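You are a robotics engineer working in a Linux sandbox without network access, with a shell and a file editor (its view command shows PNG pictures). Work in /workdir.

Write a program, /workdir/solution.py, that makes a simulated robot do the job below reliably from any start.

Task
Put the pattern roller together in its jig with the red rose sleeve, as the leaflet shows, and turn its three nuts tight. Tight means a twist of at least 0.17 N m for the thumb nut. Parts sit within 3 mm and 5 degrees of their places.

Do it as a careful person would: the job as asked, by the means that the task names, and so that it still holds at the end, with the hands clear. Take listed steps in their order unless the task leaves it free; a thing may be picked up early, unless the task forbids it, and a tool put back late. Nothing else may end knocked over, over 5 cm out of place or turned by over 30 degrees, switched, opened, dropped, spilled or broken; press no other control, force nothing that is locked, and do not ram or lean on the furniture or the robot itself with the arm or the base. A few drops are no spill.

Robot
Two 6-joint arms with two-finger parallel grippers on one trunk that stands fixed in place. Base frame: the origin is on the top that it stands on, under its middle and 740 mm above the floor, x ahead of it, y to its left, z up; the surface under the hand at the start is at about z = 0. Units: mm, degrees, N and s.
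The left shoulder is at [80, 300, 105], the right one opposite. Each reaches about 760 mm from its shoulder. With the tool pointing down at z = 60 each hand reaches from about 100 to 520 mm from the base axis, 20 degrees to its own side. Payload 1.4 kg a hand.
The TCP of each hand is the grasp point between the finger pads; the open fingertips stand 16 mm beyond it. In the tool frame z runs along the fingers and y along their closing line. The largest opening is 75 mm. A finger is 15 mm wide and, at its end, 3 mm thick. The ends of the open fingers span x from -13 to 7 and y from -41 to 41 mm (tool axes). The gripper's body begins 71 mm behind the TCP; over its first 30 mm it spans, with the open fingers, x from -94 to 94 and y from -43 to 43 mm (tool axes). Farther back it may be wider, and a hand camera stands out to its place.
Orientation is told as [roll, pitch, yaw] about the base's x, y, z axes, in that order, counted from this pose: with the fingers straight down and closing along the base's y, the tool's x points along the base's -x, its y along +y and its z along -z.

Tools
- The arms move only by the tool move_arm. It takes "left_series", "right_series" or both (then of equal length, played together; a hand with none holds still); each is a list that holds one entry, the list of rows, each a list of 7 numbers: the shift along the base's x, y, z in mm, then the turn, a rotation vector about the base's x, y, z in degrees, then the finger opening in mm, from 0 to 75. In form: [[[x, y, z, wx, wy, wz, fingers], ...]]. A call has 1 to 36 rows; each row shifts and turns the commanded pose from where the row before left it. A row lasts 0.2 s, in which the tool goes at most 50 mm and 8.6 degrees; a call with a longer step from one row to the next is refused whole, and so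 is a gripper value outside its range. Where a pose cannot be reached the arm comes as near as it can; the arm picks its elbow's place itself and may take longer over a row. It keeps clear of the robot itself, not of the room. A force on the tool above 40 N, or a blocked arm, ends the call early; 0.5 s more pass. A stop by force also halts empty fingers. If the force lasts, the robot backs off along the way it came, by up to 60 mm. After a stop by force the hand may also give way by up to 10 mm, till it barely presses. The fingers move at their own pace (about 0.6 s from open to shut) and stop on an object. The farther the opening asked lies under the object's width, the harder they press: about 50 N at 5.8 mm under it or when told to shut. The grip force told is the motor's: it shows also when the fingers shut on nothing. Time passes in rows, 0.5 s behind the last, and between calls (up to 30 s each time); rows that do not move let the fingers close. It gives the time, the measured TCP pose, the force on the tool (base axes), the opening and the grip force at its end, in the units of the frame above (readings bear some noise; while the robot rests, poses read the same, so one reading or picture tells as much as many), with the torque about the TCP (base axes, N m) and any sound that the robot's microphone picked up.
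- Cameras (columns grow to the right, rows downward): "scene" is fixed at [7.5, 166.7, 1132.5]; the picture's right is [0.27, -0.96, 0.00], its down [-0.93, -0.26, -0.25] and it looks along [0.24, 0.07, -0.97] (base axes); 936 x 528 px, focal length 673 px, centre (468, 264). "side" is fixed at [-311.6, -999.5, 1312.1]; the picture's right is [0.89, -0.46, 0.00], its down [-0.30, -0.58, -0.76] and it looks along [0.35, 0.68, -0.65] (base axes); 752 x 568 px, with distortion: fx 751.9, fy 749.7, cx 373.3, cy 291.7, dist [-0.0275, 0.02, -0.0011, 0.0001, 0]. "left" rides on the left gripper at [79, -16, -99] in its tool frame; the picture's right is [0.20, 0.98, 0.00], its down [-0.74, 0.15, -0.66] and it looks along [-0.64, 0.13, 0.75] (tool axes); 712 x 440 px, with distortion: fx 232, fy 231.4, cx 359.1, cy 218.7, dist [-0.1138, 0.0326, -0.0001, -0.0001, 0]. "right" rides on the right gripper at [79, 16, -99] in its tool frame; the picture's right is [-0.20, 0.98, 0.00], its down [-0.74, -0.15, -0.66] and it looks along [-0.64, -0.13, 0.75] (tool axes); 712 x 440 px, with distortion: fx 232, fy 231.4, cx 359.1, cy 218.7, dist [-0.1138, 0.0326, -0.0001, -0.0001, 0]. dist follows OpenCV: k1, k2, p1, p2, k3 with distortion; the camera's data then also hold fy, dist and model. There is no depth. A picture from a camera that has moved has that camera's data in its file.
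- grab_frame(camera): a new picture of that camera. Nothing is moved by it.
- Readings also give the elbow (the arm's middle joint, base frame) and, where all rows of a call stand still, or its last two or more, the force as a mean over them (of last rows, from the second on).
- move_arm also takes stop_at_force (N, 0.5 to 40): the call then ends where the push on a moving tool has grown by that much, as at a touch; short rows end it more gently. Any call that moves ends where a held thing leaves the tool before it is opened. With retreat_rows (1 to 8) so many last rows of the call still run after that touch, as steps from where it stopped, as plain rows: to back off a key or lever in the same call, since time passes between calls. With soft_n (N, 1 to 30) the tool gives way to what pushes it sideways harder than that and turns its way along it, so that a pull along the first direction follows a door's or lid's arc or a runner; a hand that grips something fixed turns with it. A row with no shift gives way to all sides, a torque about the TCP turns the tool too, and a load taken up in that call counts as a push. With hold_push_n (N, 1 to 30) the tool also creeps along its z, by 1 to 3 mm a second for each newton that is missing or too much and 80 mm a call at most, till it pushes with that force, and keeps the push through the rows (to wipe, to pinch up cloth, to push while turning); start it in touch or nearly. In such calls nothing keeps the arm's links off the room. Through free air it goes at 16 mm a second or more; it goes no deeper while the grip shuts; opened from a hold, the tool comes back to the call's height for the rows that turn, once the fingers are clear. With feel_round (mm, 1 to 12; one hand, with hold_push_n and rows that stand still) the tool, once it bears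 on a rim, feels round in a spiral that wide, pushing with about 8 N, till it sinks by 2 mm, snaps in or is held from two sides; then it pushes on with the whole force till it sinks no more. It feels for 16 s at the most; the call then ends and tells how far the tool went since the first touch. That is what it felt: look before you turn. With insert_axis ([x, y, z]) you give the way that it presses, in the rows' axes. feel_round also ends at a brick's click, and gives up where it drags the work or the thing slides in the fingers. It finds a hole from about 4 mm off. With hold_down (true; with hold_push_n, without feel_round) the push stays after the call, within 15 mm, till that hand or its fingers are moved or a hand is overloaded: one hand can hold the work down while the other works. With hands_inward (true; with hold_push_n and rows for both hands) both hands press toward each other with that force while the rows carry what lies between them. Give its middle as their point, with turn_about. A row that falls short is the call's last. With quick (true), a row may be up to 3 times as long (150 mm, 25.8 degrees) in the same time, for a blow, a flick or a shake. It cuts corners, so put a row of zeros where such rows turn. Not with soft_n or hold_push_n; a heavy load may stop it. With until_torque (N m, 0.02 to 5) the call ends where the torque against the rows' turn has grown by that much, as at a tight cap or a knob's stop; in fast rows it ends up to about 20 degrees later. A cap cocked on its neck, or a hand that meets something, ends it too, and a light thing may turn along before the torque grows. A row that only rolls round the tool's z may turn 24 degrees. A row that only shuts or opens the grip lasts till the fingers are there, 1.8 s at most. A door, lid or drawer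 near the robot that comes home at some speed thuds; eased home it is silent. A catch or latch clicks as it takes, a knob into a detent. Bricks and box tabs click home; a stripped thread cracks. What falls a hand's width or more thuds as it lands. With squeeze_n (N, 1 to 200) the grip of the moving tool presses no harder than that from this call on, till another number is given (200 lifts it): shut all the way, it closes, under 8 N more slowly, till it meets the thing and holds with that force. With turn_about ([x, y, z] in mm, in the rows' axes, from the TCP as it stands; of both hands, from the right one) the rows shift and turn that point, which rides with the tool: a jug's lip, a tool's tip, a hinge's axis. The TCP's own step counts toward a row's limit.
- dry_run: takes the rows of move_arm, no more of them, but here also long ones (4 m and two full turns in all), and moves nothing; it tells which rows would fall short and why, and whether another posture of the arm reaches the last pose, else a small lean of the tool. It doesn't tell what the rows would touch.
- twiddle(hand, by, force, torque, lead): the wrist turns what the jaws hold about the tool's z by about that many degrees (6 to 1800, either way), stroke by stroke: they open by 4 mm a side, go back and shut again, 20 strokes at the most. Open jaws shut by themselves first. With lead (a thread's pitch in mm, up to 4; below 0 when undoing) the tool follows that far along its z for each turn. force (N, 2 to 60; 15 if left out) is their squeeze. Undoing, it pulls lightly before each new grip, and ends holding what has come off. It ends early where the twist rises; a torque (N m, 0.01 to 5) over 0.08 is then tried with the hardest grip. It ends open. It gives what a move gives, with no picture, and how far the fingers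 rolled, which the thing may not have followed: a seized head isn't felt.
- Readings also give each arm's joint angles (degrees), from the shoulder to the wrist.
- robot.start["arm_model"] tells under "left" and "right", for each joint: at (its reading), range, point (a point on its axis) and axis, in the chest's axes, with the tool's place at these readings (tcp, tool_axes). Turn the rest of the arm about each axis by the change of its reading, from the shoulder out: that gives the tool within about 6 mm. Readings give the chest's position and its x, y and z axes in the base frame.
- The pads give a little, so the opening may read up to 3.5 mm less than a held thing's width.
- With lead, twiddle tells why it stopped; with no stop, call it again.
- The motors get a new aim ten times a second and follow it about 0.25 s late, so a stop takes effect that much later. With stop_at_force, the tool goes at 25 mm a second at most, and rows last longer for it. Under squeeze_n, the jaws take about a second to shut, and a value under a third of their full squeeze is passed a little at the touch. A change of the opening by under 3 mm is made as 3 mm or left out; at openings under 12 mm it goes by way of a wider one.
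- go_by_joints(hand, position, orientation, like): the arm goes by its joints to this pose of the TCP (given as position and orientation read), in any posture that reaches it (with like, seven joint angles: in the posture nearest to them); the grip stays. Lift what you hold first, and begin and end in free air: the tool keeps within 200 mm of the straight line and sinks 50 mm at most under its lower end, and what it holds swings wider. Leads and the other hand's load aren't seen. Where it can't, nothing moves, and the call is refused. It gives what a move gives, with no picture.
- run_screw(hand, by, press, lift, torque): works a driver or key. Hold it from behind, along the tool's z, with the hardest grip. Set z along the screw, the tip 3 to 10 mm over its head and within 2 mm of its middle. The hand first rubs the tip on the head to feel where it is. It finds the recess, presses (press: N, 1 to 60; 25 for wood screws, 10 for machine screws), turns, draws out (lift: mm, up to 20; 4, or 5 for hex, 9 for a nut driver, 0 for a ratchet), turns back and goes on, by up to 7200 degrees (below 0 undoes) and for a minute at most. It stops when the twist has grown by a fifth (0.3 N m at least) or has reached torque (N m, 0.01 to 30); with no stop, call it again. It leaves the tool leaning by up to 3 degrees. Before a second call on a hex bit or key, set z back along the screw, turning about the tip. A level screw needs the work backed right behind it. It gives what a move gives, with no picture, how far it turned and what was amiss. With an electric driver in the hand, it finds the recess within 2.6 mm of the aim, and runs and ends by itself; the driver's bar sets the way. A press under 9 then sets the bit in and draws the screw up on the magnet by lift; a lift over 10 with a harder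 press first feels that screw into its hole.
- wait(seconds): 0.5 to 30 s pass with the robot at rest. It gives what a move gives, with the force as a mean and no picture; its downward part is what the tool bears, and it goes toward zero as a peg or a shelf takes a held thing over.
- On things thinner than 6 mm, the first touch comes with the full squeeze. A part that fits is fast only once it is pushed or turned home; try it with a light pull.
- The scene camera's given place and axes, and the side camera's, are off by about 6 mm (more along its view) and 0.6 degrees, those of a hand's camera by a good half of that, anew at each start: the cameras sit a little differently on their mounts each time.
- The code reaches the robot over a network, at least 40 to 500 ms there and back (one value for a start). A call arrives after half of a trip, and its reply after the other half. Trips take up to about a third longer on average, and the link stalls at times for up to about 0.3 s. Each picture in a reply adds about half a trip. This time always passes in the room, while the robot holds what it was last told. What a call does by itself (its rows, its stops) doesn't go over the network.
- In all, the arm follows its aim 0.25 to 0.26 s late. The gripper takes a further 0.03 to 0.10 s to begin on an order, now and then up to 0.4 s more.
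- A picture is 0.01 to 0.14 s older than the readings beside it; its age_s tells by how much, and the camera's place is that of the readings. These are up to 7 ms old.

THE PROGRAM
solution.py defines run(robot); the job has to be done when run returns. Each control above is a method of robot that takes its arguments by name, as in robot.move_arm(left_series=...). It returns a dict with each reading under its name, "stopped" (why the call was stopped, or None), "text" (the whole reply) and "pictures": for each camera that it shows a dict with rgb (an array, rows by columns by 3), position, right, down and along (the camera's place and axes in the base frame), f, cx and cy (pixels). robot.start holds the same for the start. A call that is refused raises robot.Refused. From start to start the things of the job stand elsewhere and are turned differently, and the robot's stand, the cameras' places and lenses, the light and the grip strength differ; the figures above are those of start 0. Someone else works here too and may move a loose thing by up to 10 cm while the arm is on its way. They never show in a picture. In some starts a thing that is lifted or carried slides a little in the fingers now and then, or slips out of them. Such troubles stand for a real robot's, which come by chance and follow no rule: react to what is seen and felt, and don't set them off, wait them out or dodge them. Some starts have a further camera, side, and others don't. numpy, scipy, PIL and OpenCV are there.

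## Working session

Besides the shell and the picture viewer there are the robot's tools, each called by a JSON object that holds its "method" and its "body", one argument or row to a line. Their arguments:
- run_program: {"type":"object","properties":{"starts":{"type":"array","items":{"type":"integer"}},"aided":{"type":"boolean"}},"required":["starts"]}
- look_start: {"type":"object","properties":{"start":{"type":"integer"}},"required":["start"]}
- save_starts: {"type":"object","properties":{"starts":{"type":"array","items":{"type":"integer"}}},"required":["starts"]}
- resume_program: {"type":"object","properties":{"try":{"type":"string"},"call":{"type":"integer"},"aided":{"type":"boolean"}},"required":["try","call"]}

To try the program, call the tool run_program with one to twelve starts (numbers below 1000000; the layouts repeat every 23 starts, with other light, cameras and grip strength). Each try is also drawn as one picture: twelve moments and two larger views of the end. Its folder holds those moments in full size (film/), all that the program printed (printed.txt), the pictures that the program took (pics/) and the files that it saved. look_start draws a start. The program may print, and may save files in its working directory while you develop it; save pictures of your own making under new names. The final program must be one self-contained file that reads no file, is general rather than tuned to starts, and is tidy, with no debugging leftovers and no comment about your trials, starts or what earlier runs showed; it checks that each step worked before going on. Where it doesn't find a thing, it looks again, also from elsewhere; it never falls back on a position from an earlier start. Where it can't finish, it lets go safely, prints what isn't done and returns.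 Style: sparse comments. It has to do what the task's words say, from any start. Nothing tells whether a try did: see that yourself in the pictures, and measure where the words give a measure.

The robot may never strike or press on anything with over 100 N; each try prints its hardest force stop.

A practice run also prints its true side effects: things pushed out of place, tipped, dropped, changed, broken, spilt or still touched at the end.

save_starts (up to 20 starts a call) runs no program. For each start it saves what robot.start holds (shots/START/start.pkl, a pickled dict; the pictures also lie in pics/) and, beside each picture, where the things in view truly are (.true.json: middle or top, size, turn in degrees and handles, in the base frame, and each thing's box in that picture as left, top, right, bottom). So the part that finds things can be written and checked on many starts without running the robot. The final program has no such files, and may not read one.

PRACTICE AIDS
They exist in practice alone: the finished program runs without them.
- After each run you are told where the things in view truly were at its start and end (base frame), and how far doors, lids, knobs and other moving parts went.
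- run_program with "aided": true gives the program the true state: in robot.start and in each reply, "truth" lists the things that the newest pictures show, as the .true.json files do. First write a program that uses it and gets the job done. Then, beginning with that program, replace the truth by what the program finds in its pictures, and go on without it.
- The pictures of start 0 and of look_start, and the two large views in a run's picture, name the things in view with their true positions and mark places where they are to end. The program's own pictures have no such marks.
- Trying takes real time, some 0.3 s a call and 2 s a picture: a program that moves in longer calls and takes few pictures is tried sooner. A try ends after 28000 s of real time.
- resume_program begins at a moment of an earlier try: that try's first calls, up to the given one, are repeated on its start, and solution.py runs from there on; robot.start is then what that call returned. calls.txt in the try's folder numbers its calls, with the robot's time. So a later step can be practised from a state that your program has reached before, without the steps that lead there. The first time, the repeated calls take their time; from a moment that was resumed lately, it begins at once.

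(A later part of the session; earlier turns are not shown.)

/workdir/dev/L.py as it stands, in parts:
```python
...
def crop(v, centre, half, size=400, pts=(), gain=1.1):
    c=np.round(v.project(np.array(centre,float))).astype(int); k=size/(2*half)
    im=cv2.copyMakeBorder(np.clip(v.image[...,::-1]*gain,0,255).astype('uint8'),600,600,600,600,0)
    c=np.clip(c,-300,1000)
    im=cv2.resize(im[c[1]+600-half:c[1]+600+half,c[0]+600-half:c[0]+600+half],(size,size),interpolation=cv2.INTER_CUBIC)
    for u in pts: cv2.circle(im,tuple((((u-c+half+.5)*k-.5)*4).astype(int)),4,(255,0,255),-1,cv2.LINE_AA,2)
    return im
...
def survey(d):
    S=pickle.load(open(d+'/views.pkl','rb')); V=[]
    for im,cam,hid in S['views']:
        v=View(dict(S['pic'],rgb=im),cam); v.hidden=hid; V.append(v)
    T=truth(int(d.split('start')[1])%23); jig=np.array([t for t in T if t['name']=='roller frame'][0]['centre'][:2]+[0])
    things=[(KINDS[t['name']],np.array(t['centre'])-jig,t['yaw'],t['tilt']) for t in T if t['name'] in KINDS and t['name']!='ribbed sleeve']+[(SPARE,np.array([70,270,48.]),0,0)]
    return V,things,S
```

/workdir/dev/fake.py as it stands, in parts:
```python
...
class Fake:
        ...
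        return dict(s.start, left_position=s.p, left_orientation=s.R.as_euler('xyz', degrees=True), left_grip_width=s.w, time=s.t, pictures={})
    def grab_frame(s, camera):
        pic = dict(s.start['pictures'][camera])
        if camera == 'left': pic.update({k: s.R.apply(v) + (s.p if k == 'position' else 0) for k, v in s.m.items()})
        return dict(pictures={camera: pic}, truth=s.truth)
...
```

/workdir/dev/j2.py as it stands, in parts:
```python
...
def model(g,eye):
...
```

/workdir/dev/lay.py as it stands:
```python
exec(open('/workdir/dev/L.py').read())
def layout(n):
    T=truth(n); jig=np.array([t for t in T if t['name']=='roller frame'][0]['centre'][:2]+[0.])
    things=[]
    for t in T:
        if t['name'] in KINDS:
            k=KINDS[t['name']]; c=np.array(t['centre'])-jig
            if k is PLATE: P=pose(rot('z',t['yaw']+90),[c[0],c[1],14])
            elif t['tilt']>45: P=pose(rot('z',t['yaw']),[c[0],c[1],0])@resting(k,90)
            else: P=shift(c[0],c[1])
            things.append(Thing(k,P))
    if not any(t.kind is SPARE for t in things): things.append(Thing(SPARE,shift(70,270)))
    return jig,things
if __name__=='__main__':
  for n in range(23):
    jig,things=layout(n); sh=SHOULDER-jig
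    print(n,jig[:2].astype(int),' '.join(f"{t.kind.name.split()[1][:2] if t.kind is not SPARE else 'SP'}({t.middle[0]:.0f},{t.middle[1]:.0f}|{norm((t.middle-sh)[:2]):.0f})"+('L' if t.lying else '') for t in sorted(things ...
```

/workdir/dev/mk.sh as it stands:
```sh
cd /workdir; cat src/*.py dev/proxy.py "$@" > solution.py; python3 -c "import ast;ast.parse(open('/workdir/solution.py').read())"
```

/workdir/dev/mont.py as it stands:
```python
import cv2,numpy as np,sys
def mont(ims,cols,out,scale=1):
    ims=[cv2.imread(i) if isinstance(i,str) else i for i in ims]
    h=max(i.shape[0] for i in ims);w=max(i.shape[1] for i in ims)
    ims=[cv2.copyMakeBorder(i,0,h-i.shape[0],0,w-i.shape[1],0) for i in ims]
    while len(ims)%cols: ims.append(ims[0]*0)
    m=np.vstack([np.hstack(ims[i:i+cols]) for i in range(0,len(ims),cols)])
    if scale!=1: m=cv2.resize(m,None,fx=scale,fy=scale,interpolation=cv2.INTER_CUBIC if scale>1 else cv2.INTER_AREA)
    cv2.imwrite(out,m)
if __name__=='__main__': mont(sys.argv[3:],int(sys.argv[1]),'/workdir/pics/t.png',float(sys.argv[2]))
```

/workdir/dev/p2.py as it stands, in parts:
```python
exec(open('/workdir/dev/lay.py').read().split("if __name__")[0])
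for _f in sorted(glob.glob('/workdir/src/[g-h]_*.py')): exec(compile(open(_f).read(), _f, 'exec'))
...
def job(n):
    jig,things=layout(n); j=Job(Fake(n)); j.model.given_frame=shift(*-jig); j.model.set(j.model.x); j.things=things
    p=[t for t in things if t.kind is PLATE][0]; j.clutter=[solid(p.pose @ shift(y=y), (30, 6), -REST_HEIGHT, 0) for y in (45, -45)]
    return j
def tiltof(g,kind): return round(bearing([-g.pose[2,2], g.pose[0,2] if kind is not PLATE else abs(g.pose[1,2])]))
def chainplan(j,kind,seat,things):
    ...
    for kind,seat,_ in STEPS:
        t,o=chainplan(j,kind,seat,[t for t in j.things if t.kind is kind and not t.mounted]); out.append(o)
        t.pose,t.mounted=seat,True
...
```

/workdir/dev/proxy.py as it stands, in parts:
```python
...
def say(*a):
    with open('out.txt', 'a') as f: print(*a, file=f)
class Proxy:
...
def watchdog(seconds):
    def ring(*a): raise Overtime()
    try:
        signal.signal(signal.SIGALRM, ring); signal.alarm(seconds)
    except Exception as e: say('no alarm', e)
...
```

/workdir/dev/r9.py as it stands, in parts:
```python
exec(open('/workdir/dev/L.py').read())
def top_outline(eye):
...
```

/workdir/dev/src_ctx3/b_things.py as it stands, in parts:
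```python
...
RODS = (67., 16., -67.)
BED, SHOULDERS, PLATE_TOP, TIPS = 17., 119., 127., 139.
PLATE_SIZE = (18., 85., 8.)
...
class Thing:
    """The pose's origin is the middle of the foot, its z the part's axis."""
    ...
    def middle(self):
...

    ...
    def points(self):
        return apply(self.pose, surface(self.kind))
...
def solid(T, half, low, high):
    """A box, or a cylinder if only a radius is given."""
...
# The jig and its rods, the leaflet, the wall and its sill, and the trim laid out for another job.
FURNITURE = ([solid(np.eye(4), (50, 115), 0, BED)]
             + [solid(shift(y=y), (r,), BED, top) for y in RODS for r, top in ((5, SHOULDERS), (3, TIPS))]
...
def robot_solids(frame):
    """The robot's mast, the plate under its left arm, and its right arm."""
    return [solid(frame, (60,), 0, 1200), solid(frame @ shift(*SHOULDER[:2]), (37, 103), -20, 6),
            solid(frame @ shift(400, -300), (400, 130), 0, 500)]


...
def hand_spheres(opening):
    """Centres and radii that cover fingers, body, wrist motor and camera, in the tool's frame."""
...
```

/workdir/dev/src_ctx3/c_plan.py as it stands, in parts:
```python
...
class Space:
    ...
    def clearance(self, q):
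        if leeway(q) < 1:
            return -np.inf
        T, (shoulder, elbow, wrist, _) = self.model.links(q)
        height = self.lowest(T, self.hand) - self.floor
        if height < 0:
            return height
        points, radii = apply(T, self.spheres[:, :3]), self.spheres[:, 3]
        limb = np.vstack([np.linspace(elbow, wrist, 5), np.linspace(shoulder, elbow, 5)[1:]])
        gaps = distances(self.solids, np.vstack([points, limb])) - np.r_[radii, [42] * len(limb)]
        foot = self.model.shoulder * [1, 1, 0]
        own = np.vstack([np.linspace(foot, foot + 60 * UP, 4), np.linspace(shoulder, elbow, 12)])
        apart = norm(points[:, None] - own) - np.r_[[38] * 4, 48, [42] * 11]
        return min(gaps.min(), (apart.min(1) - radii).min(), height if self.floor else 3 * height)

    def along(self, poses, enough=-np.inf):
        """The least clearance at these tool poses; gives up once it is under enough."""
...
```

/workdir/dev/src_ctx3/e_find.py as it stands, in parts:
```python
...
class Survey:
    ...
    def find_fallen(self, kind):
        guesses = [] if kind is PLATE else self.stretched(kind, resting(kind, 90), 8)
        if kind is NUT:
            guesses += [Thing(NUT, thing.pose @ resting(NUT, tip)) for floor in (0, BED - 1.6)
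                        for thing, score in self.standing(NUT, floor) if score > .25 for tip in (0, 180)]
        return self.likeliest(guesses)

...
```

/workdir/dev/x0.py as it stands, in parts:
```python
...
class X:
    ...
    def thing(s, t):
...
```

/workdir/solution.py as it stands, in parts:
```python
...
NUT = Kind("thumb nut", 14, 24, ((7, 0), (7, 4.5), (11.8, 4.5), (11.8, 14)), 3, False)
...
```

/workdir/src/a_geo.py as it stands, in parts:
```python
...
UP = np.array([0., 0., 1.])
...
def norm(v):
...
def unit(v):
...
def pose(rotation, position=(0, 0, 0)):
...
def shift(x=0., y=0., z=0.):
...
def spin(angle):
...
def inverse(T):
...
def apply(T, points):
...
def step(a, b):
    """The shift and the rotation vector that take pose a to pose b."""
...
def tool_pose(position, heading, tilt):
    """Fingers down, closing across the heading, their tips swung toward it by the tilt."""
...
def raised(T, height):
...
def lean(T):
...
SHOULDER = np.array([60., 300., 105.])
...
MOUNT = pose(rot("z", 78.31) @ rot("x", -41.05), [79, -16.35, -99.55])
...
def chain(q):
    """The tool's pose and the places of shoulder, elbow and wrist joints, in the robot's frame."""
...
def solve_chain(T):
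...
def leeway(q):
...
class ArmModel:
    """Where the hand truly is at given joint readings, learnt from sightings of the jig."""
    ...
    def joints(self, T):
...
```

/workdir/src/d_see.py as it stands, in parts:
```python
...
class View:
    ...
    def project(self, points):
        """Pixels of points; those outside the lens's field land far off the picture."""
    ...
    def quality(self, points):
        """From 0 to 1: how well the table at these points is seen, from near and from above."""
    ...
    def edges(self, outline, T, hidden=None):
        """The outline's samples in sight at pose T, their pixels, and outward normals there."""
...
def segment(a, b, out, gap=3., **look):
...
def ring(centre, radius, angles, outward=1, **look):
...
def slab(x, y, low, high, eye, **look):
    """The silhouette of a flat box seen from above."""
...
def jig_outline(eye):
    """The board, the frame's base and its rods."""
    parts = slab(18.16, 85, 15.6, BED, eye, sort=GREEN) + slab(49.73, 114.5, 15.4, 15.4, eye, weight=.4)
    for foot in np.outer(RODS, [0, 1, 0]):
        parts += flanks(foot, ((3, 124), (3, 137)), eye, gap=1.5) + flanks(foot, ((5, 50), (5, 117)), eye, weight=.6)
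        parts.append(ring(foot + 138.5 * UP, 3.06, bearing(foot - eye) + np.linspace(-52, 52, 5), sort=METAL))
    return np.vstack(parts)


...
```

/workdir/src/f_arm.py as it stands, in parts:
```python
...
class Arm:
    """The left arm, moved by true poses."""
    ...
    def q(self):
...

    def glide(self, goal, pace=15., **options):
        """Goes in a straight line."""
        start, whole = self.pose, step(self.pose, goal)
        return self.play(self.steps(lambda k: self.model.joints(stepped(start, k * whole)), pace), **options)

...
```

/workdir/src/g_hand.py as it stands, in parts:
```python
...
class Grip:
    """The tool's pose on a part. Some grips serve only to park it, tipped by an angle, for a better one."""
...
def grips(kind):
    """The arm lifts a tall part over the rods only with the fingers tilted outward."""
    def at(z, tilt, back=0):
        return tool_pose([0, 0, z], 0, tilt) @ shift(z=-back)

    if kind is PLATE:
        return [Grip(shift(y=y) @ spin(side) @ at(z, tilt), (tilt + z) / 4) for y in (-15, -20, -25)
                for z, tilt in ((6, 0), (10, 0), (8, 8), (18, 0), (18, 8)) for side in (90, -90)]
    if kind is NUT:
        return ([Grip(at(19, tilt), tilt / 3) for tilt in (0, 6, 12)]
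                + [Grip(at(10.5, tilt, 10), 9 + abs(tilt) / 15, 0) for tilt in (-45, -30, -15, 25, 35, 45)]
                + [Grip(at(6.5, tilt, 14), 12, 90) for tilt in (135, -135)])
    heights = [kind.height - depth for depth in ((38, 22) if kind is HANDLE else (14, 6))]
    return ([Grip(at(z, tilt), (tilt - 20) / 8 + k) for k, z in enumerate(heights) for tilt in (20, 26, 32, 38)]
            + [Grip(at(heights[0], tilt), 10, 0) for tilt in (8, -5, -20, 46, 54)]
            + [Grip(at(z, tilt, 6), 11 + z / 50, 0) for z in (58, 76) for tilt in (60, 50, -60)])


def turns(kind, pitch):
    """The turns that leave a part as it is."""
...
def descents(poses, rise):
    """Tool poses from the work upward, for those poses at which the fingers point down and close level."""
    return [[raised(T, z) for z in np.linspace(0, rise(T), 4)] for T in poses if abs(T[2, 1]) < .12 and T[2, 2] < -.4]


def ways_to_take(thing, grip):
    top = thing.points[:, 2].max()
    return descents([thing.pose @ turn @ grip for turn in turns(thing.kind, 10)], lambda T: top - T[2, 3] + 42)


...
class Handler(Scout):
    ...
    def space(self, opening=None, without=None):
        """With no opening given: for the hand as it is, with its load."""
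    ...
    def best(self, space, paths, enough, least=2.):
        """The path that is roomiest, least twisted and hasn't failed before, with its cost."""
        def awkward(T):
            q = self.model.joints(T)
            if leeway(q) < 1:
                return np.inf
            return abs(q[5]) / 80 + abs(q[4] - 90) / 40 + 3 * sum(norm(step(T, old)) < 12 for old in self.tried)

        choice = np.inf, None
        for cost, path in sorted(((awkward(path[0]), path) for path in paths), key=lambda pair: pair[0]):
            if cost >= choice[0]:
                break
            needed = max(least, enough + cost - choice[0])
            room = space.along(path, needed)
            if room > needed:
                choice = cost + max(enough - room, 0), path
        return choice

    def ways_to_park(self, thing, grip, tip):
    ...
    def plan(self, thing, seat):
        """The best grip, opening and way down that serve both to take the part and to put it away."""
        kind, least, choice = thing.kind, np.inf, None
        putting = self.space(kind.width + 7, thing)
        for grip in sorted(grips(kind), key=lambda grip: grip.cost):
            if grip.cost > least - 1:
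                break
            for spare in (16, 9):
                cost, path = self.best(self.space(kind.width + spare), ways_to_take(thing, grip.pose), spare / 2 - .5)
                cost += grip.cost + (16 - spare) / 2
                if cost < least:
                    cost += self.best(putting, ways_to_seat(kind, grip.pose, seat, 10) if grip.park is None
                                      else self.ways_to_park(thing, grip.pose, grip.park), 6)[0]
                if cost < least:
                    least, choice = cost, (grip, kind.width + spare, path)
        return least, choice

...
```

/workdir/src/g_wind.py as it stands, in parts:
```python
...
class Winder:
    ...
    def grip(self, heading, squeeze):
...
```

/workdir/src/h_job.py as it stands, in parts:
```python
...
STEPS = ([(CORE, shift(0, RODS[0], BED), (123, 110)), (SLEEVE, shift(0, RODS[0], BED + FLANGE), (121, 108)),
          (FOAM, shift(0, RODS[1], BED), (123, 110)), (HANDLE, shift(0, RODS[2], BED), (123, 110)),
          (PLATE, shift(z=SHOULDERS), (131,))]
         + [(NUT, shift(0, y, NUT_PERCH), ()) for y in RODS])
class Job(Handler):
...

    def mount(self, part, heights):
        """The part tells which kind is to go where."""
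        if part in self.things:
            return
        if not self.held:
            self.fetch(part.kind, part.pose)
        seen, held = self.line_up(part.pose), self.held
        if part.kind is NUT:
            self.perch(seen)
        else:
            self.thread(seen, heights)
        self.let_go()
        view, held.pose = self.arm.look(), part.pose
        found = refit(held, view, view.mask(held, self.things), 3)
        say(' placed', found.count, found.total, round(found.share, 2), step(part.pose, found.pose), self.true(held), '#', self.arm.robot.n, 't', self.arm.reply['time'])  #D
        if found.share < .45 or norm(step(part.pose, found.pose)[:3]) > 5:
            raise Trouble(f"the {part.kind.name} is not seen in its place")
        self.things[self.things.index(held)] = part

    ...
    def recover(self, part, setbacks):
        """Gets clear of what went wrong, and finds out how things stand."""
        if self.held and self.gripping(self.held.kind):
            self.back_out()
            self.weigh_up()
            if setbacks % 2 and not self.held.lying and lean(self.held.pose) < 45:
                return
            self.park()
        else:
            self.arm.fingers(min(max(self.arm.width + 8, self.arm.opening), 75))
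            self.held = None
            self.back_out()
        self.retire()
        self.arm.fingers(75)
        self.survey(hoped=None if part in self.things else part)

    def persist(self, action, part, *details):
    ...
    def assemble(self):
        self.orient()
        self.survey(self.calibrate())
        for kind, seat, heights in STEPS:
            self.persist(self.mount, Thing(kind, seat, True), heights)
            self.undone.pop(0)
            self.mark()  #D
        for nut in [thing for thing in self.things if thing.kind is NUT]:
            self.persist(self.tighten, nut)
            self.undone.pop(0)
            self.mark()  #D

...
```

```bash
cd /workdir; cat > dev/p3.py <<'E'
exec(open('/workdir/dev/p2.py').read().split("if __name__")[0].replace('.split("','.split("XX') if 0 else open('/workdir/dev/p2.py').read().rsplit("if __name__",1)[0])
def at(z, tilt, back=0): return tool_pose([0, 0, z], 0, tilt) @ shift(z=-back)
for n,xy in ((2,(-215,-31)),(7,(-136,-164)),(14,(70,33)),(15,(66,-37)),(16,(-62,-101)),(17,(63,-63)),(22,(-63,-81)),(13,(-157,149)),(12,(67,116))):
    j=job(n)
    for kind,seat,_ in STEPS[:5]:
        t=[t for t in j.things if t.kind is kind][0]; t.pose,t.mounted=seat,True
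    nuts=[t for t in j.things if t.kind is NUT]; t=min(nuts,key=lambda t:norm(t.middle[:2]-xy)); j.things=[x for x in j.things if x.kind is not NUT]+[t]
    res=[]
    for tilt in (-55,-45,-37,-30,-22,-15,-8,0,12,25,35,45,52,60):
        g=at(10.5,tilt,10 if abs(tilt)>20 else 8.5); b=(-99,0,0)
        for w in (40,33):
            sp=j.space(w)
            for a in range(-180,180,5):
                T=t.pose@spin(a)@g; c=sp.along([T]); 
                if c>0: b=max(b,(round(sp.along([raised(T,z) for z in (0,12,25,37)]),1),round(c,1),a,w))
        if b[1]>0: res.append((tilt,*b))
    print(n,xy,res)
E
timeout 280 python3 dev/p3.py
```

```text
2 (-215, -31) []
7 (-136, -164) [(-30, np.float64(-2.1), np.float64(3.9), 55, 33), (-22, np.float64(3.1), np.float64(3.1), 30, 40), (-15, np.float64(1.2), np.float64(1.2), 30, 40)]
14 (70, 33) [(-22, np.float64(1.7), np.float64(1.7), -35, 33)]
15 (66, -37) []
16 (-62, -101) [(25, np.float64(-0.5), np.float64(0.9), 20, 40), (35, np.float64(1.4), np.float64(1.4), 20, 40), (45, np.float64(-4.8), np.float64(0.4), -5, 33)]
17 (63, -63) []
22 (-63, -81) []
13 (-157, 149) [(-37, np.float64(2.7), np.float64(2.7), 115, 40), (-30, np.float64(3.9), np.float64(3.9), 110, 33), (-22, np.float64(5.8), np.float64(5.8), 100, 40), (-15, np.float64(3.6), np.float64(3.6), 100, 33), (-8, np.float64(5.9), np.float64(5.9), 85, 40), (0, np.float64(8.0), np.float64(8.0), 70, 40), (12, np.float64(4.2), np.float64(4.2), 60, 40)]
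12 (67, 116) [(-15, np.float64(2.2), np.float64(2.2), -20, 33), (-8, np.float64(4.2), np.float64(4.2), -15, 33), (0, np.float64(4.4), np.float64(4.4), 60, 40), (12, np.float64(5.1), np.float64(5.1), -5, 40)]
```

```bash
cd /workdir; cat > dev/p3.py <<'E'
exec(open('/workdir/dev/p2.py').read().rsplit("if __name__",1)[0])
def at(z, tilt, back=0,x=0): return tool_pose([x, 0, z], 0, tilt) @ shift(z=-back)
for bare in (1,0):
 for n,xy in ((2,(-215,-31)),(7,(-136,-164)),(14,(70,33)),(15,(66,-37)),(16,(-62,-101)),(17,(63,-63)),(22,(-63,-81)),(12,(67,116))):
    j=job(n)
    if not bare:
      for kind,seat,_ in STEPS[:5]:
        t=[t for t in j.things if t.kind is kind][0]; t.pose,t.mounted=seat,True
    nuts=[t for t in j.things if t.kind is NUT]; t=min(nuts,key=lambda t:norm(t.middle[:2]-xy)); j.things=[x for x in j.things if x.kind is not NUT]+[t]
    res=[]
    for tilt in (-55,-45,-37,-30,-22,-15,-8,0,12,25,35,45,52):
        b=(-99,0,0)
        for w,x in product((40,33),(0,-4,4)):
            g=at(10.5,tilt,10 if abs(tilt)>20 else 8.5,x); sp=j.space(w)
            for a in range(-180,180,5):
                T=t.pose@spin(a)@g; c=sp.along([T]); 
                if c>0: b=max(b,(round(float(sp.along([raised(T,z) for z in (0,12,25,37)])),1),a,w,x))
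        if b[0]>1: res.append((tilt,*b))
    print(n,xy,res)
E
timeout 280 python3 dev/p3.py
python3 - <<'E'
import cv2,numpy as np
a=cv2.imread('/workdir/shots/2/pics/000_scene.png'); b=cv2.imread('/workdir/shots/7/pics/000_scene.png')
import glob; print(glob.glob('/workdir/shots/2/pics/*'),glob.glob('/workdir/shots/7/pics/*'))
E
```

```text
2 (-215, -31) []
7 (-136, -164) [(-30, 1.7, 20, 40, 4), (-22, 4.6, 35, 33, 4), (-15, 2.5, 35, 33, 4)]
14 (70, 33) [(-30, 1.1, -55, 33, 4), (-22, 3.8, -40, 33, 4), (-15, 3.6, -15, 40, 4), (-8, 5.9, 25, 40, 4), (0, 6.0, 25, 40, 4), (12, 5.1, -15, 40, 4), (25, 3.3, -10, 40, 0)]
15 (66, -37) [(-15, 3.6, 15, 33, 4), (-8, 5.9, -15, 40, 4), (0, 6.2, -15, 40, 4), (12, 5.1, -5, 40, 4), (25, 6.3, -5, 40, 4)]
16 (-62, -101) []
17 (63, -63) [(-15, 3.6, 10, 40, 4), (-8, 4.1, 15, 33, 4), (0, 4.1, 15, 33, 4), (12, 2.7, 15, 33, 4)]
22 (-63, -81) []
12 (67, 116) [(-22, 1.9, -35, 33, 4), (-15, 3.6, -20, 40, 4), (-8, 5.9, 55, 40, 4), (0, 8.2, 60, 40, 4), (12, 5.1, 65, 40, 4), (25, 6.3, 10, 40, 4), (35, 4.7, 10, 40, 4), (45, 1.3, -20, 33, 4)]
2 (-215, -31) []
7 (-136, -164) [(-22, 3.2, 30, 33, -4), (-15, 2.5, 35, 33, 4)]
14 (70, 33) [(-30, 1.1, -55, 33, 4), (-22, 3.8, -40, 33, 4), (-8, 2.4, 45, 33, 4)]
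15 (66, -37) []
16 (-62, -101) [(25, 2.3, 20, 40, -4), (35, 2.7, -10, 33, -4), (45, 1.3, -10, 40, -4)]
17 (63, -63) [(0, 1.1, 25, 33, 4)]
22 (-63, -81) []
12 (67, 116) [(-22, 1.9, -35, 33, 4), (-15, 3.6, -20, 40, 4), (-8, 5.9, -15, 40, 4), (0, 7.2, -15, 40, 4), (12, 5.1, -5, 40, 4)]
['/workdir/shots/2/pics/000_scene.png', '/workdir/shots/2/pics/000_left.json', '/workdir/shots/2/pics/000_left.png', '/workdir/shots/2/pics/000_side.true.json', '/workdir/shots/2/pics/000_scene.json', '/workdir/shots/2/pics/000_scene.true.json', '/workdir/shots/2/pics/000_right.true.json', '/workdir/shots/2/pics/000_right.png', '/workdir/shots/2/pics/000_left.true.json', '/workdir/shots/2/pics/000_side.json', '/workdir/shots/2/pics/000_right.json', '/workdir/shots/2/pics/000_side.png'] ['/workdir/shots/7/pics/000_scene.png', '/workdir/shots/7/pics/000_left.json', '/workdir/shots/7/pics/000_left.png', '/workdir/shots/7/pics/000_side.true.json', '/workdir/shots/7/pics/000_scene.json', '/workdir/shots/7/pics/000_scene.true.json', '/workdir/shots/7/pics/000_right.true.json', '/workdir/shots/7/pics/000_right.png', '/workdir/shots/7/pics/000_left.true.json', '/workdir/shots/7/pics/000_side.json', '/workdir/shots/7/pics/000_right.json', '/workdir/shots/7/pics/000_side.png']
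```

```bash
cd /workdir; cat > dev/r10.py <<'E'
exec(open('/workdir/dev/L.py').read())
ims=[]
for n,pts in ((2,[(-215,-31,7),(-265,-100,0)]),(22,[(-63,-81,7)]),(7,[(-136,-164,7)]),(17,[(63,-63,7)])):
    V,things,S=survey(f'/workdir/runs/017_start{n}')
    p=np.array(pts[0],float)
    for v in sorted(V,key=lambda v:-v.quality(p))[:3]:
        sh=(S['frame']@shift(*SHOULDER[:2]))
        box=np.vstack([segment([sx*37,-103,6],[sx*37,103,6],[1,0,0],8)[:,:3] for sx in (1,-1)]+[ring(np.array([0,0,6.]),38,np.arange(0,360,10.))[:,:3]])
        ims.append(crop(v,p,70,400,np.vstack([v.project(apply(sh,box)),v.edges(jig_outline,np.eye(4))[1][::2]])))
cv2.imwrite('/workdir/pics/a.png',np.hstack([np.vstack(ims[k:k+3]) for k in range(0,12,3)]))
E
python3 dev/r10.py
```

```text
(no output)
```

View /workdir/pics/a.png

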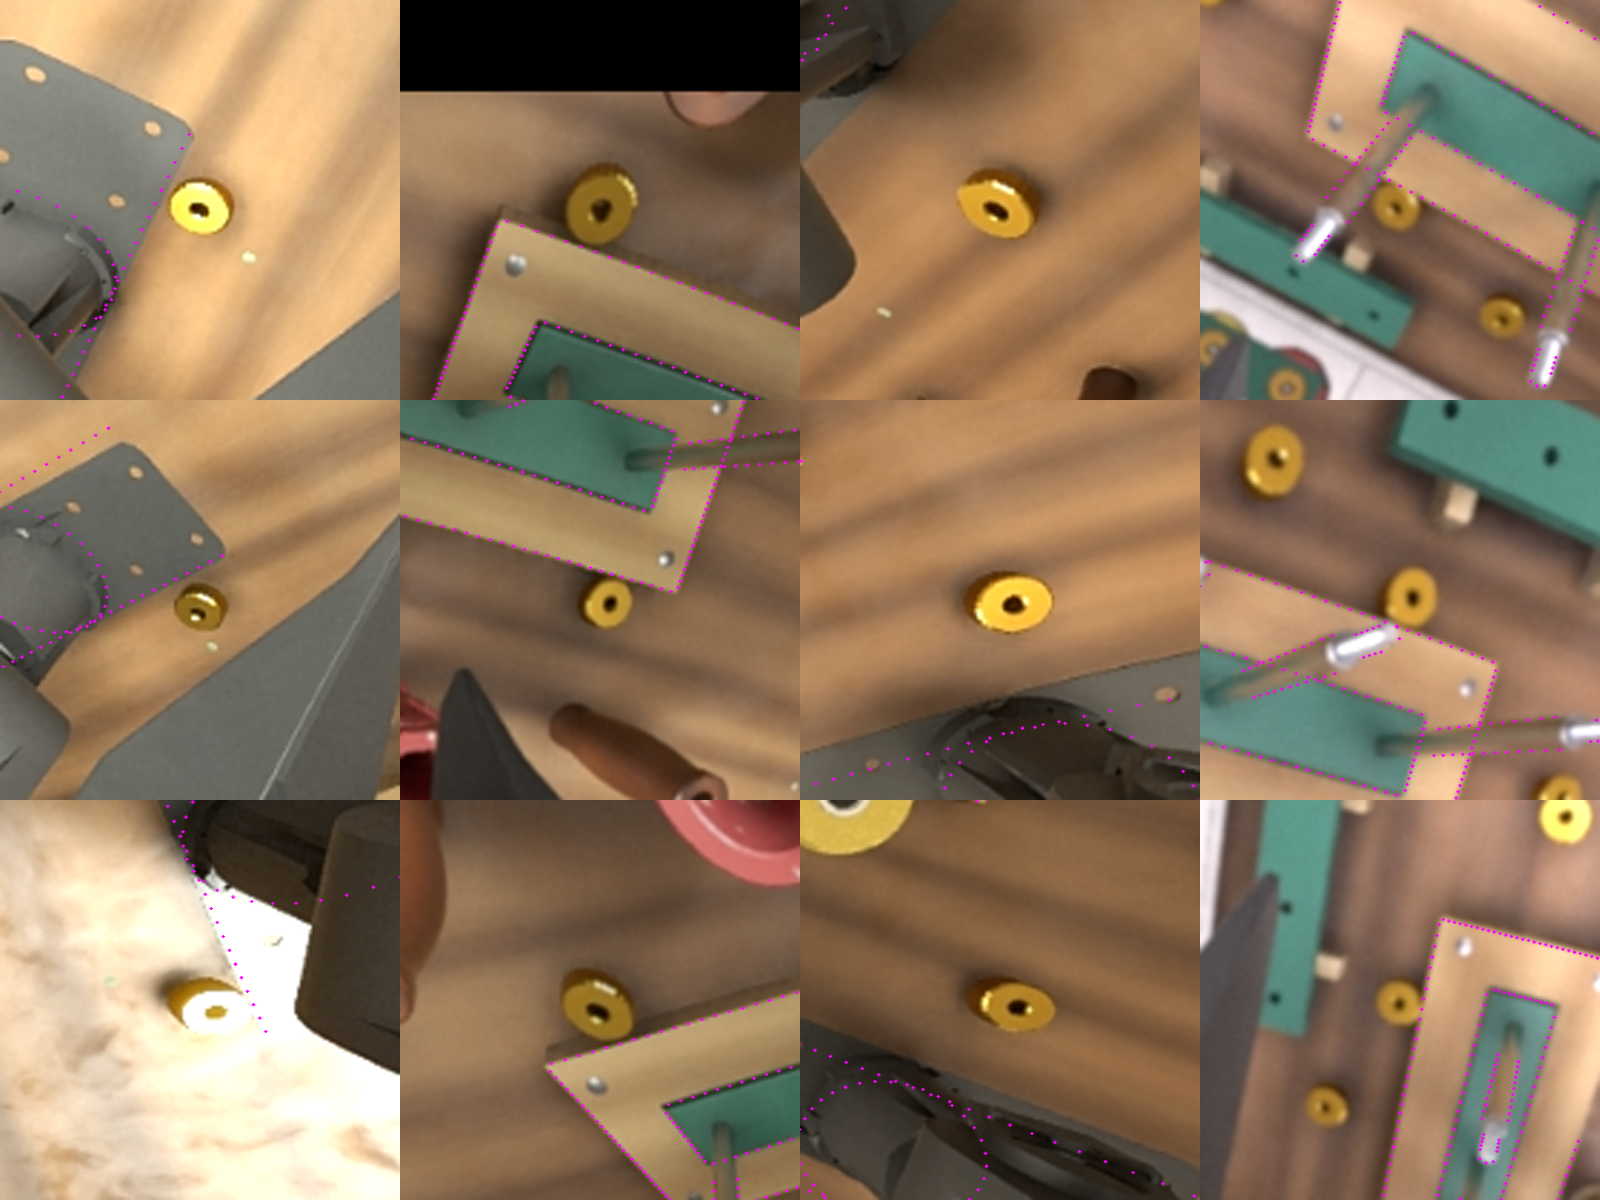

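```bash
cd /workdir; cat > dev/z0.py <<'E'
def run(robot):
    watchdog(200); robot = Proxy(robot); m = ArmModel(np.eye(4)); arm = Arm(robot, m); out = []
    def at(z, tilt, back=0): return tool_pose([0, 0, z], 0, tilt) @ shift(z=-back)
    for tilt, heading in ((45, 0), (35, 0), (35, 20), (25, 0), (0, 0), (0, 60), (0, -90), (-15, 0), (-30, 0), (-30, -50), (-45, 0), (-45, -50), (-15, -50)):
        Ts = [shift(SHOULDER[0] + r, SHOULDER[1]) @ spin(heading) @ raised(at(10.5, tilt, 10), 15) for r in [250 if tilt >= 0 else 200] + list(range(230 if tilt > 0 else 160, 30, -5))][:32]
        q1 = solve_chain(Ts[0])
        if q1 is None: say('none', tilt); continue
        P = [chain(arm.q + k * (q1 - arm.q))[0] for k in (0, .25, .5, .75)] + Ts
        rows = [[*map(float, step(a, b)), 40.] for a, b in zip(P, P[1:])]
        try: o = robot.dry_run(left_series=[rows]); txt = o['text']
        except Exception as e: txt = str(e)
        say(tilt, heading, 'r of row4..', [round(T[0, 3] - SHOULDER[0]) for T in Ts[:3]], txt[:420])
E
sh dev/mk.sh dev/z0.py
```

```text
(no output)
```

{"method": "run_program", "body": {
  "starts": [0]
}}

```text
start 0: the program ran to its end; ended at 3 s after 13 calls; force stops 0; side effects: none; picture: runs/018_start0/film.png
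truly, at the start (base frame, mm): wooden core middle [441.0, 454.0, 50.0], turned -51.0 degrees; rose sleeve middle [132.0, 606.0, 48.0], turned 119.0 degrees; foam roller middle [247.0, 632.0, 50.0], turned 160.0 degrees; wooden handle middle [388.0, 349.0, 51.0], turned -28.0 degrees; side plate middle [424.0, 199.0, 18.0], turned -62.0 degrees; thumb nut middle [241.0, 169.0, 7.0], turned -121.0 degrees; thumb nut middle [192.0, 219.0, 7.0], turned -20.0 degrees; thumb nut middle [229.0, 285.0, 7.0], turned -64.0 degrees; roller frame middle [325.0, 350.0, 74.0], turned -90.0 degrees; plate rest middle [424.0, 199.0, 7.0], turned -62.0 degrees; roller leaflet middle [600.0, 333.0, 133.0], turned -92.0 degrees; door leaflet middle [614.0, -340.0, 133.0], turned -90.0 degrees; long beading strip middle [345.0, -118.0, 8.0], turned 0.0 degrees; long beading strip middle [345.0, -70.0, 8.0], turned 2.0 degrees; corner rose middle [385.0, 50.0, 10.0], turned -87.0 degrees; corner rose middle [450.0, 50.0, 10.0], turned -92.0 degrees
truly, at the end (base frame, mm): wooden core middle [441.0, 454.0, 50.0], turned -51.0 degrees; rose sleeve middle [132.0, 606.0, 48.0], turned 119.0 degrees; foam roller middle [247.0, 632.0, 50.0], turned 160.0 degrees; wooden handle middle [388.0, 349.0, 51.0], turned -28.0 degrees; side plate middle [424.0, 199.0, 18.0], turned -62.0 degrees; thumb nut middle [241.0, 169.0, 7.0], turned -121.0 degrees; thumb nut middle [192.0, 219.0, 7.0], turned -20.0 degrees; thumb nut middle [229.0, 285.0, 7.0], turned -64.0 degrees; roller frame middle [325.0, 350.0, 74.0], turned -90.0 degrees; plate rest middle [424.0, 199.0, 7.0], turned -62.0 degrees; roller leaflet middle [600.0, 333.0, 133.0], turned -92.0 degrees; door leaflet middle [614.0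, -340.0, 133.0], turned -90.0 degrees; long beading strip middle [345.0, -118.0, 8.0], turned 0.0 degrees; long beading strip middle [345.0, -70.0, 8.0], turned 2.0 degrees; corner rose middle [385.0, 50.0, 10.0], turned -87.0 degrees; corner rose middle [450.0, 50.0, 10.0], turned -92.0 degrees
```

```bash
cd /workdir; cat runs/018*/out.txt
```

```text
45 0 r of row4.. [243, 223, 218] left hand would fall short: row 12, 13, 14, 15, 16, 17, 18, 19, 20, 21, 22, 23, 24, 25, 26, 27, 28, 29, 30, 31, 32, 33, 34, 35 (row 12: the arm would meet the robot's body; short by 4.0 mm and 0.0 degrees; no clear posture reaches the last pose from here)
35 0 r of row4.. [244, 224, 219] left hand would fall short: row 9, 10, 11, 12, 13, 14, 15, 16, 17, 18, 19, 20, 21, 22, 23, 24, 25, 26, 27, 28, 29, 30, 31, 32, 33, 34, 35 (row 9: the arm would meet the robot's body; short by 6.0 mm and 0.0 degrees; no clear posture reaches the last pose from here)
35 20 r of row4.. [245, 225, 220] left hand would fall short: row 21, 22, 23, 24, 25, 26, 27, 28, 29, 30, 31, 32, 33, 34, 35 (row 21: the arm would meet the robot's body; short by 5.0 mm and 0.0 degrees; no clear posture reaches the last pose from here)
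25 0 r of row4.. [246, 226, 221] left hand would fall short: row 10, 11, 12, 13, 14, 15, 16, 17, 18, 19, 20, 21, 22, 23, 24, 25, 26, 27, 28, 29, 30, 31, 32, 33, 34, 35 (row 10: the arm would meet the robot's body; short by 5.0 mm and 0.0 degrees; no clear posture reaches the last pose from here)
0 0 r of row4.. [250, 160, 155] left hand would fall short: row 6, 7, 8, 9, 10, 11, 12, 13, 14, 15, 16, 17, 18, 19, 20, 21, 22, 23, 24, 25, 26, 27, 28, 29, 30 (row 6: the arm would meet the robot's body; short by 6.0 mm and 0.0 degrees; no clear posture reaches the last pose from here)
0 60 r of row4.. [250, 160, 155] left hand would fall short: row 14, 15, 16, 17, 18, 19, 20, 21, 22, 23, 24, 25, 26, 27, 28, 29, 30 (row 14: the arm would meet the robot's body; short by 5.0 mm and 0.0 degrees; no clear posture reaches the last pose from here)
0 -90 r of row4.. [250, 160, 155] left hand would fall short: row 12, 13, 14, 15, 16, 17, 18, 19, 20, 21, 22, 23, 24, 25, 26, 27, 28, 29, 30 (row 12: the arm would meet the robot's body; short by 6.0 mm and 0.0 degrees; no clear posture reaches the last pose from here)
-15 0 r of row4.. [203, 163, 158] left hand would fall short: row 13, 14, 15, 16, 17, 18, 19, 20, 21, 22, 23, 24, 25, 26, 27, 28, 29, 30 (row 13: the arm would meet the robot's body; short by 5.0 mm and 0.0 degrees; no clear posture reaches the last pose from here)
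-30 0 r of row4.. [205, 165, 160] left hand would fall short: row 19, 20, 21, 22, 23, 24, 25, 26, 27, 28, 29, 30 (row 19: the arm would meet the robot's body; short by 3.0 mm and 0.0 degrees; no clear posture reaches the last pose from here)
-30 -50 r of row4.. [203, 163, 158] left hand would fall short: row 18, 19, 20, 21, 22, 23, 24, 25, 26, 27, 28, 29, 30 (row 18: the arm would meet the robot's body; short by 7.0 mm and 0.0 degrees; no clear posture reaches the last pose from here)
-45 0 r of row4.. [207, 167, 162] left hand would fall short: row 4, 24, 25, 26, 27, 28, 29, 30 (row 4: joint 4 at its end (1 is at the shoulder); short by 25.0 mm and 8.0 degrees; no clear posture reaches the last pose from here)
-45 -50 r of row4.. [205, 165, 160] left hand would fall short: row 21, 22, 23, 24, 25, 26, 27, 28, 29, 30 (row 21: the arm would meet the robot's body; short by 4.0 mm and 0.0 degrees; no clear posture reaches the last pose from here)
-15 -50 r of row4.. [202, 162, 157] left hand would fall short: row 16, 17, 18, 19, 20, 21, 22, 23, 24, 25, 26, 27, 28, 29, 30 (row 16: the arm would meet the robot's body; short by 6.0 mm and 0.0 degrees; no clear posture reaches the last pose from here)
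```

```bash
cd /workdir; cat > dev/p4.py <<'E'
exec(open('/workdir/dev/L.py').read())
def at(z, tilt, back=0): return tool_pose([0, 0, z], 0, tilt) @ shift(z=-back)
H=hand_spheres(40)
for tilt,h,r in ((45,0,199),(35,0,216),(35,20,155),(25,0,210),(0,0,161),(0,60,120),(0,-90,131),(-15,0,125),(-30,0,93),(-30,-50,102),(-45,0,69),(-45,-50,84),(-15,-50,111)):
    T=shift(SHOULDER[0]+r,SHOULDER[1])@spin(h)@raised(at(10.5,tilt,10),15); q=solve_chain(T); _,(sh,el,wr,_)=chain(q)
    P=apply(T,H[:,:3]); foot=SHOULDER*[1,1,0]
    own=np.vstack([np.linspace(foot,foot+60*UP,4),np.linspace(sh,el,12)]); d=norm(P[:,None]-own)-H[:,3:]
    print(tilt,h,r,q.round(),'col',d[:,:4].min().round(),'sh',d[:,4].min().round(),H[d[:,4].argmin()],'upper',d[:,6:].min().round(),'cam',(apply(T,MOUNT[:3,3])-sh).round())
E
python3 dev/p4.py
```

```text
45 0 199 [ -0. -56. 164.  27.  90.   0.] col 44.0 sh 35.0 [  45.  -10. -130.   16.] upper 81.0 cam [ 46. -16. -58.]
35 0 216 [ -0. -36. 154.  27.  90.   0.] col 72.0 sh 51.0 [  68.  -14. -120.   17.] upper 91.0 cam [ 68. -16. -35.]
35 20 155 [ 13. -54. 158.  45. 108.  28.] col 53.0 sh 38.0 [  45.  -10. -130.   16.] upper 72.0 cam [ 21. -54. -35.]
25 0 210 [ -0. -27. 147.  35.  90.   0.] col 80.0 sh 56.0 [ 79. -16. -99.  19.] upper 85.0 cam [ 72. -16. -14.]
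0 0 161 [ -0. -11. 135.  56.  90.   0.] col 93.0 sh 52.0 [ 79. -16. -99.  19.] upper 56.0 cam [ 62. -16.  30.]
0 60 120 [-15. -26. 145.  61.  90.  45.] col 80.0 sh 48.0 [  3.  57. -69.   6.] upper 81.0 cam [ 75. -82.  30.]
0 -90 131 [ 19. -29. 146.  62.  90. -71.] col 80.0 sh 50.0 [  3. -57. -69.   6.] upper 82.0 cam [96. 85. 30.]
-15 0 125 [ -0.  -3. 133.  65.  90.   0.] col 101.0 sh 56.0 [ 79. -16. -99.  19.] upper 42.0 cam [ 57. -16.  47.]
-30 0 93 [ -0.   7. 133.  71.  90.   0.] col 86.0 sh 63.0 [ 79. -16. -99.  19.] upper 37.0 cam [ 59. -16.  55.]
-30 -50 102 [ 28.   4. 136.  69. 101. -19.] col 79.0 sh 65.0 [ 79. -16. -99.  19.] upper 43.0 cam [63.  9. 55.]
-45 0 69 [ -0.  19. 132.  74.  90.   0.] col 63.0 sh 71.0 [ 79. -16. -99.  19.] upper 33.0 cam [ 71. -16.  54.]
-45 -50 84 [ 33.  17. 133.  73. 102. -12.] col 61.0 sh 69.0 [ 79. -16. -99.  19.] upper 34.0 cam [ 69. -16.  54.]
-15 -50 111 [ 22. -11. 140.  64.  97. -27.] col 88.0 sh 57.0 [ 79. -16. -99.  19.] upper 46.0 cam [49. 34. 47.]
```

```bash
cd /workdir; cat > dev/sub.py <<'E'
def sub(f,a,b):
    f='/workdir/src/'+f; s=open(f).read(); assert s.count(a)==1,(f,a,s.count(a)); open(f,'w').write(s.replace(a,b))
E
python3 - <<'E'
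import sys; sys.path.insert(0,'dev')
from sub import sub
sub('b_things.py','[solid(np.eye(4), (50, 115), 0, BED)]','[solid(np.eye(4), (49.7, 114.5), 0, BOARD), solid(np.eye(4), PLATE_SIZE[:2], 0, BED)]')
sub('b_things.py','BED, SHOULDERS, PLATE_TOP, TIPS = 17., 119., 127., 139.','BOARD, BED, SHOULDERS, PLATE_TOP, TIPS = 15.4, 17., 119., 127., 139.')
sub('d_see.py','slab(49.73, 114.5, 15.4, 15.4, eye','slab(49.73, 114.5, BOARD, BOARD, eye')
sub('e_find.py','(0, BED - 1.6)','(0, BOARD)')
sub('b_things.py','''"""The robot's mast, the plate under its left arm, and its right arm."""
    return [solid(frame, (60,), 0, 1200), solid(frame @ shift(*SHOULDER[:2]), (37, 103), -20, 6),''','''"""The robot's mast, the foot of its left arm, and its right arm."""
    return [solid(frame, (60,), 0, 1200), solid(frame @ shift(*SHOULDER[:2]), (40,), 0, 60),''')
sub('c_plan.py','''        foot = self.model.shoulder * [1, 1, 0]
        own = np.vstack([np.linspace(foot, foot + 60 * UP, 4), np.linspace(shoulder, elbow, 12)])
        apart = norm(points[:, None] - own) - np.r_[[38] * 4, 48, [42] * 11]
''','''        apart = norm(points[:, None] - np.linspace(shoulder, elbow, 12)) - np.r_[40, [33] * 11]
''')
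sub('c_plan.py','''np.linspace(elbow, wrist, 5), np.linspace(shoulder, elbow, 5)[1:]])''','''np.linspace(elbow, wrist, 5), np.linspace(shoulder, elbow, 5)[2:]])''')
sub('f_arm.py','''    def glide(self''','''    def reaches(self, T):
        """Near its own foot, asks the robot whether the arm can go a little beyond this pose."""
        inward = (self.model.shoulder - T[:3, 3]) * [1, 1, 0]
        if norm(inward) > 260:
            return True
        q = self.model.joints(shift(*4 * unit(inward)) @ T)
        if leeway(q) < 0:
            return False
        poses = [chain(q)[0] for q in np.linspace(self.q, q, 10)]
        rows = [[*map(float, step(a, b)), 40.] for a, b in zip(poses, poses[1:])]
        return f" {len(rows)} (" not in self.robot.dry_run(left_series=[rows])["text"]

    def glide(self''')
sub('g_hand.py','if room > needed:','if room > needed and self.arm.reaches(path[0]):')
sub('g_hand.py','''        return ([Grip(at(19, tilt), tilt / 3) for tilt in (0, 6, 12)]
                + [Grip(at(10.5, tilt, 10), 9 + abs(tilt) / 15, 0) for tilt in (-45, -30, -15, 25, 35, 45)]
                + [Grip(at(6.5, tilt, 14), 12, 90) for tilt in (135, -135)])''','''        middle = ([Grip(at(19, tilt), tilt / 3) for tilt in (0, 6, 12)]
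                  + [Grip(at(10.5, tilt, 10), 9 + abs(tilt) / 15, 0) for tilt in (-45, -37, -30, -22, -12, 25, 35, 45)]
                  + [Grip(at(6.5, tilt, 14), 12, 90) for tilt in (135, -135)])
        return [Grip(shift(x) @ grip.pose, grip.cost + abs(x) / 2, grip.park) for grip in middle for x in (0, 3.5, -3.5)]''')
sub('g_hand.py','turns(thing.kind, 10)','turns(thing.kind, 5 if thing.kind is NUT else 10)')
sub('g_hand.py','for spare in (16, 9):','for spare in (16, 8):')
sub('g_hand.py','abs(T[2, 1]) < .12','abs(T[2, 1]) < .08')
sub('h_job.py','''    def mount(self, part, heights):''','''    def free_nuts(self, part):
        """Moves those nuts aside that the finished roller would hem in."""
        seat = STEPS[-1][1]
        for nut in [thing for thing in self.things if thing.kind is NUT]:
            things = self.things
            self.things = [nut] + [Thing(kind, T) for kind, T, _ in STEPS if kind is not NUT]
            later = self.plan(nut, seat)[0]
            self.things = things
            now, choice = self.plan(nut, seat) if later > 18 else (later, None)
            if now < later - 6:
                self.take(nut, *choice)
                self.park(choice[0].park or 0)

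    def mount(self, part, heights):''')
sub('h_job.py','if setbacks % 2 and not self.held.lying and lean(self.held.pose) < 45:','if setbacks % 2 and self.held.kind is part.kind and lean(self.held.pose) < 45:')
sub('h_job.py','''            self.persist(self.mount, Thing(kind, seat, True), heights)
''','''            part = Thing(kind, seat, True)
            if kind is not NUT:
                self.persist(self.free_nuts, part)
            self.persist(self.mount, part, heights)
''')
sub('../dev/fake.py','    def grab_frame','    def dry_run(s, **kw): return dict(text="")\n    def grab_frame')
sub('../dev/p2.py','''        t,o=chainplan(j,kind''','''        if kind is not NUT:
            def take(t,g,w,path): out.append(f"[early t{tiltof(g,NUT)} {j.space(w).along(path):.0f}]"); j.held=t; j.hold=inverse(g.pose)
            def park(tip): j.held.pose=j.best(j.space(31),j.ways_to_park(j.held,inverse(j.hold),tip),10,.5)[1][0]@j.hold; j.held=None
            j.take,j.park=take,park; j.free_nuts(None)
        t,o=chainplan(j,kind''')
E
export OMP_NUM_THREADS=1 OPENBLAS_NUM_THREADS=1; (timeout 280 python3 dev/p2.py 0 1 2 3 4 5 6 7 8 9 10 11 > /tmp/a 2>&1 & timeout 280 python3 dev/p2.py 12 13 14 15 16 17 18 19 20 21 22 > /tmp/b 2>&1; wait); cat /tmp/a /tmp/b | sed 's/t20h86:8.[0-9]* | t20h81:8.[0-9]* | t26h86:8.[0-9] | t20h64:8.13/../; s/| 24.~0//g'
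```

```text
0 t20h86:8/7 | t20h81:8/9 | t32h86:8/7 | t20h64:8/13 | t0h6:7/8 | t0h19:8/8 | t0h19:8/9 | t0h19:8/9    2
1 t20h86:8/7 | t20h81:8/9 | t32h86:8/7 | t20h64:8/13 | t0h6:8/7 | t0h19:8/8 | t0h19:8/9 | t0h19:7/9    2
2 t20h86:8/7 | t20h81:8/9 | t26h86:8/6 | t-60h79:7P[-220  150] t20h64:8/13 | t0h6:8/7 | t0h19:8/8 | t0h19:8/8 | t-12h20:8P[-220  150] t0h19:8/9    6
3 .. | t0h6:8/7 | t0h19:8/8 | t0h19:8/8 | t0h19:7/8    2
4 .. | t0h6:8/7 | t0h19:8/8 | t0h19:8/8 | t0h19:8/9    2
5 t20h86:8/7 | t46h81:8P[-95 225] t20h81:8/9 | t26h86:8/6 | t20h64:8/13 | t0h6:8/7 | t0h19:8/8 | t0h19:8/8 | t0h19:8/9    2
6 .. | t0h6:7/8 | t0h19:8/9 | t0h19:8/8 | t0h19:8/8    2
7 t20h86:8/13 | t20h81:8/13 | t20h86:8/6 | t20h64:8/13 | t0h6:8/7 | t0h19:8/8 | t0h19:8/8 | t-12h20:7P[-195  150] t0h19:8/8    6
8 t20h86:8/7 | t20h81:8/9 | t32h86:8/7 | t20h64:8/13 | t0h6:8/7 | t0h19:8/8 | t0h19:8/9 | t35h19:5P[-70 225] t0h19:8/9    16
9 .. | t0h6:7/8 | t0h19:8/9 | t0h19:8/8 | t0h19:8/8    2
10 .. | t0h6:7/8 | t0h19:8/9 | t0h19:8/8 | t-22h20:6P[-95 275] t0h19:8/8    14
11 .. | t0h6:7/8 | t0h19:8/9 | t0h19:8/8 | t0h19:8/8    2
12 t20h86:8/7 | t20h81:7/9 | t26h86:8/6 | t20h64:8/13 | t0h6:8/7 | t0h19:8/8 | t0h19:8/8 | t0h19:7/8    2
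13 .. | t0h6:7/8 | t0h19:8/9 | t0h19:8/8 | t0h19n:4/8    5
14 t20h86:8/7 | t26h81:8/7 | t26h86:8/6 | t20h64:8/13 | t0h6:8/7 | t0h19:8/8 | t0h19:8/8 | t-12h20n:4P[-220  150] t0h19:8/9    13
15 [early t0 5] | t20h86:8/7 | t32h81:8/7 | t32h86:8/7 | t20h64:8/13 | t0h6:8/7 | t0h19:8/8 | t0h19:8/9 | t0h19:8/9    3
16 .. | t0h6:8/7 | t0h19:8/8 | t0h19:8/8 | t35h19:3P[-220  100] t0h19:8/9  | 240~1  15
17 [early t0 4] | .. | t0h6:8/7 | t0h19:8/8 | t0h19:8/8 | t0h19:8/9    3
18 .. | t0h6:8/7 | t0h19:8/8 | t0h19:8/8 | t0h19:8/9    1
19 .. | t0h6:8/7 | t0h19:8/8 | t0h19:8/8 | t0h19:8/9    2
20 .. | t0h6:7/8 | t0h19:8/9 | t0h19:8/8 | t-22h20:6P[-95 275] t0h19:8/8    13
21 .. | t0h6:7/8 | t0h19:8/9 | t0h19:8/8 | t0h19:8/8    2
22 .. | t0h6:8/7 | t0h19:8/8 | t-22h20:5P[-220  150] t0h19:8/8 | t35h19n:2P[-220  150] t0h19:8/9    36
```

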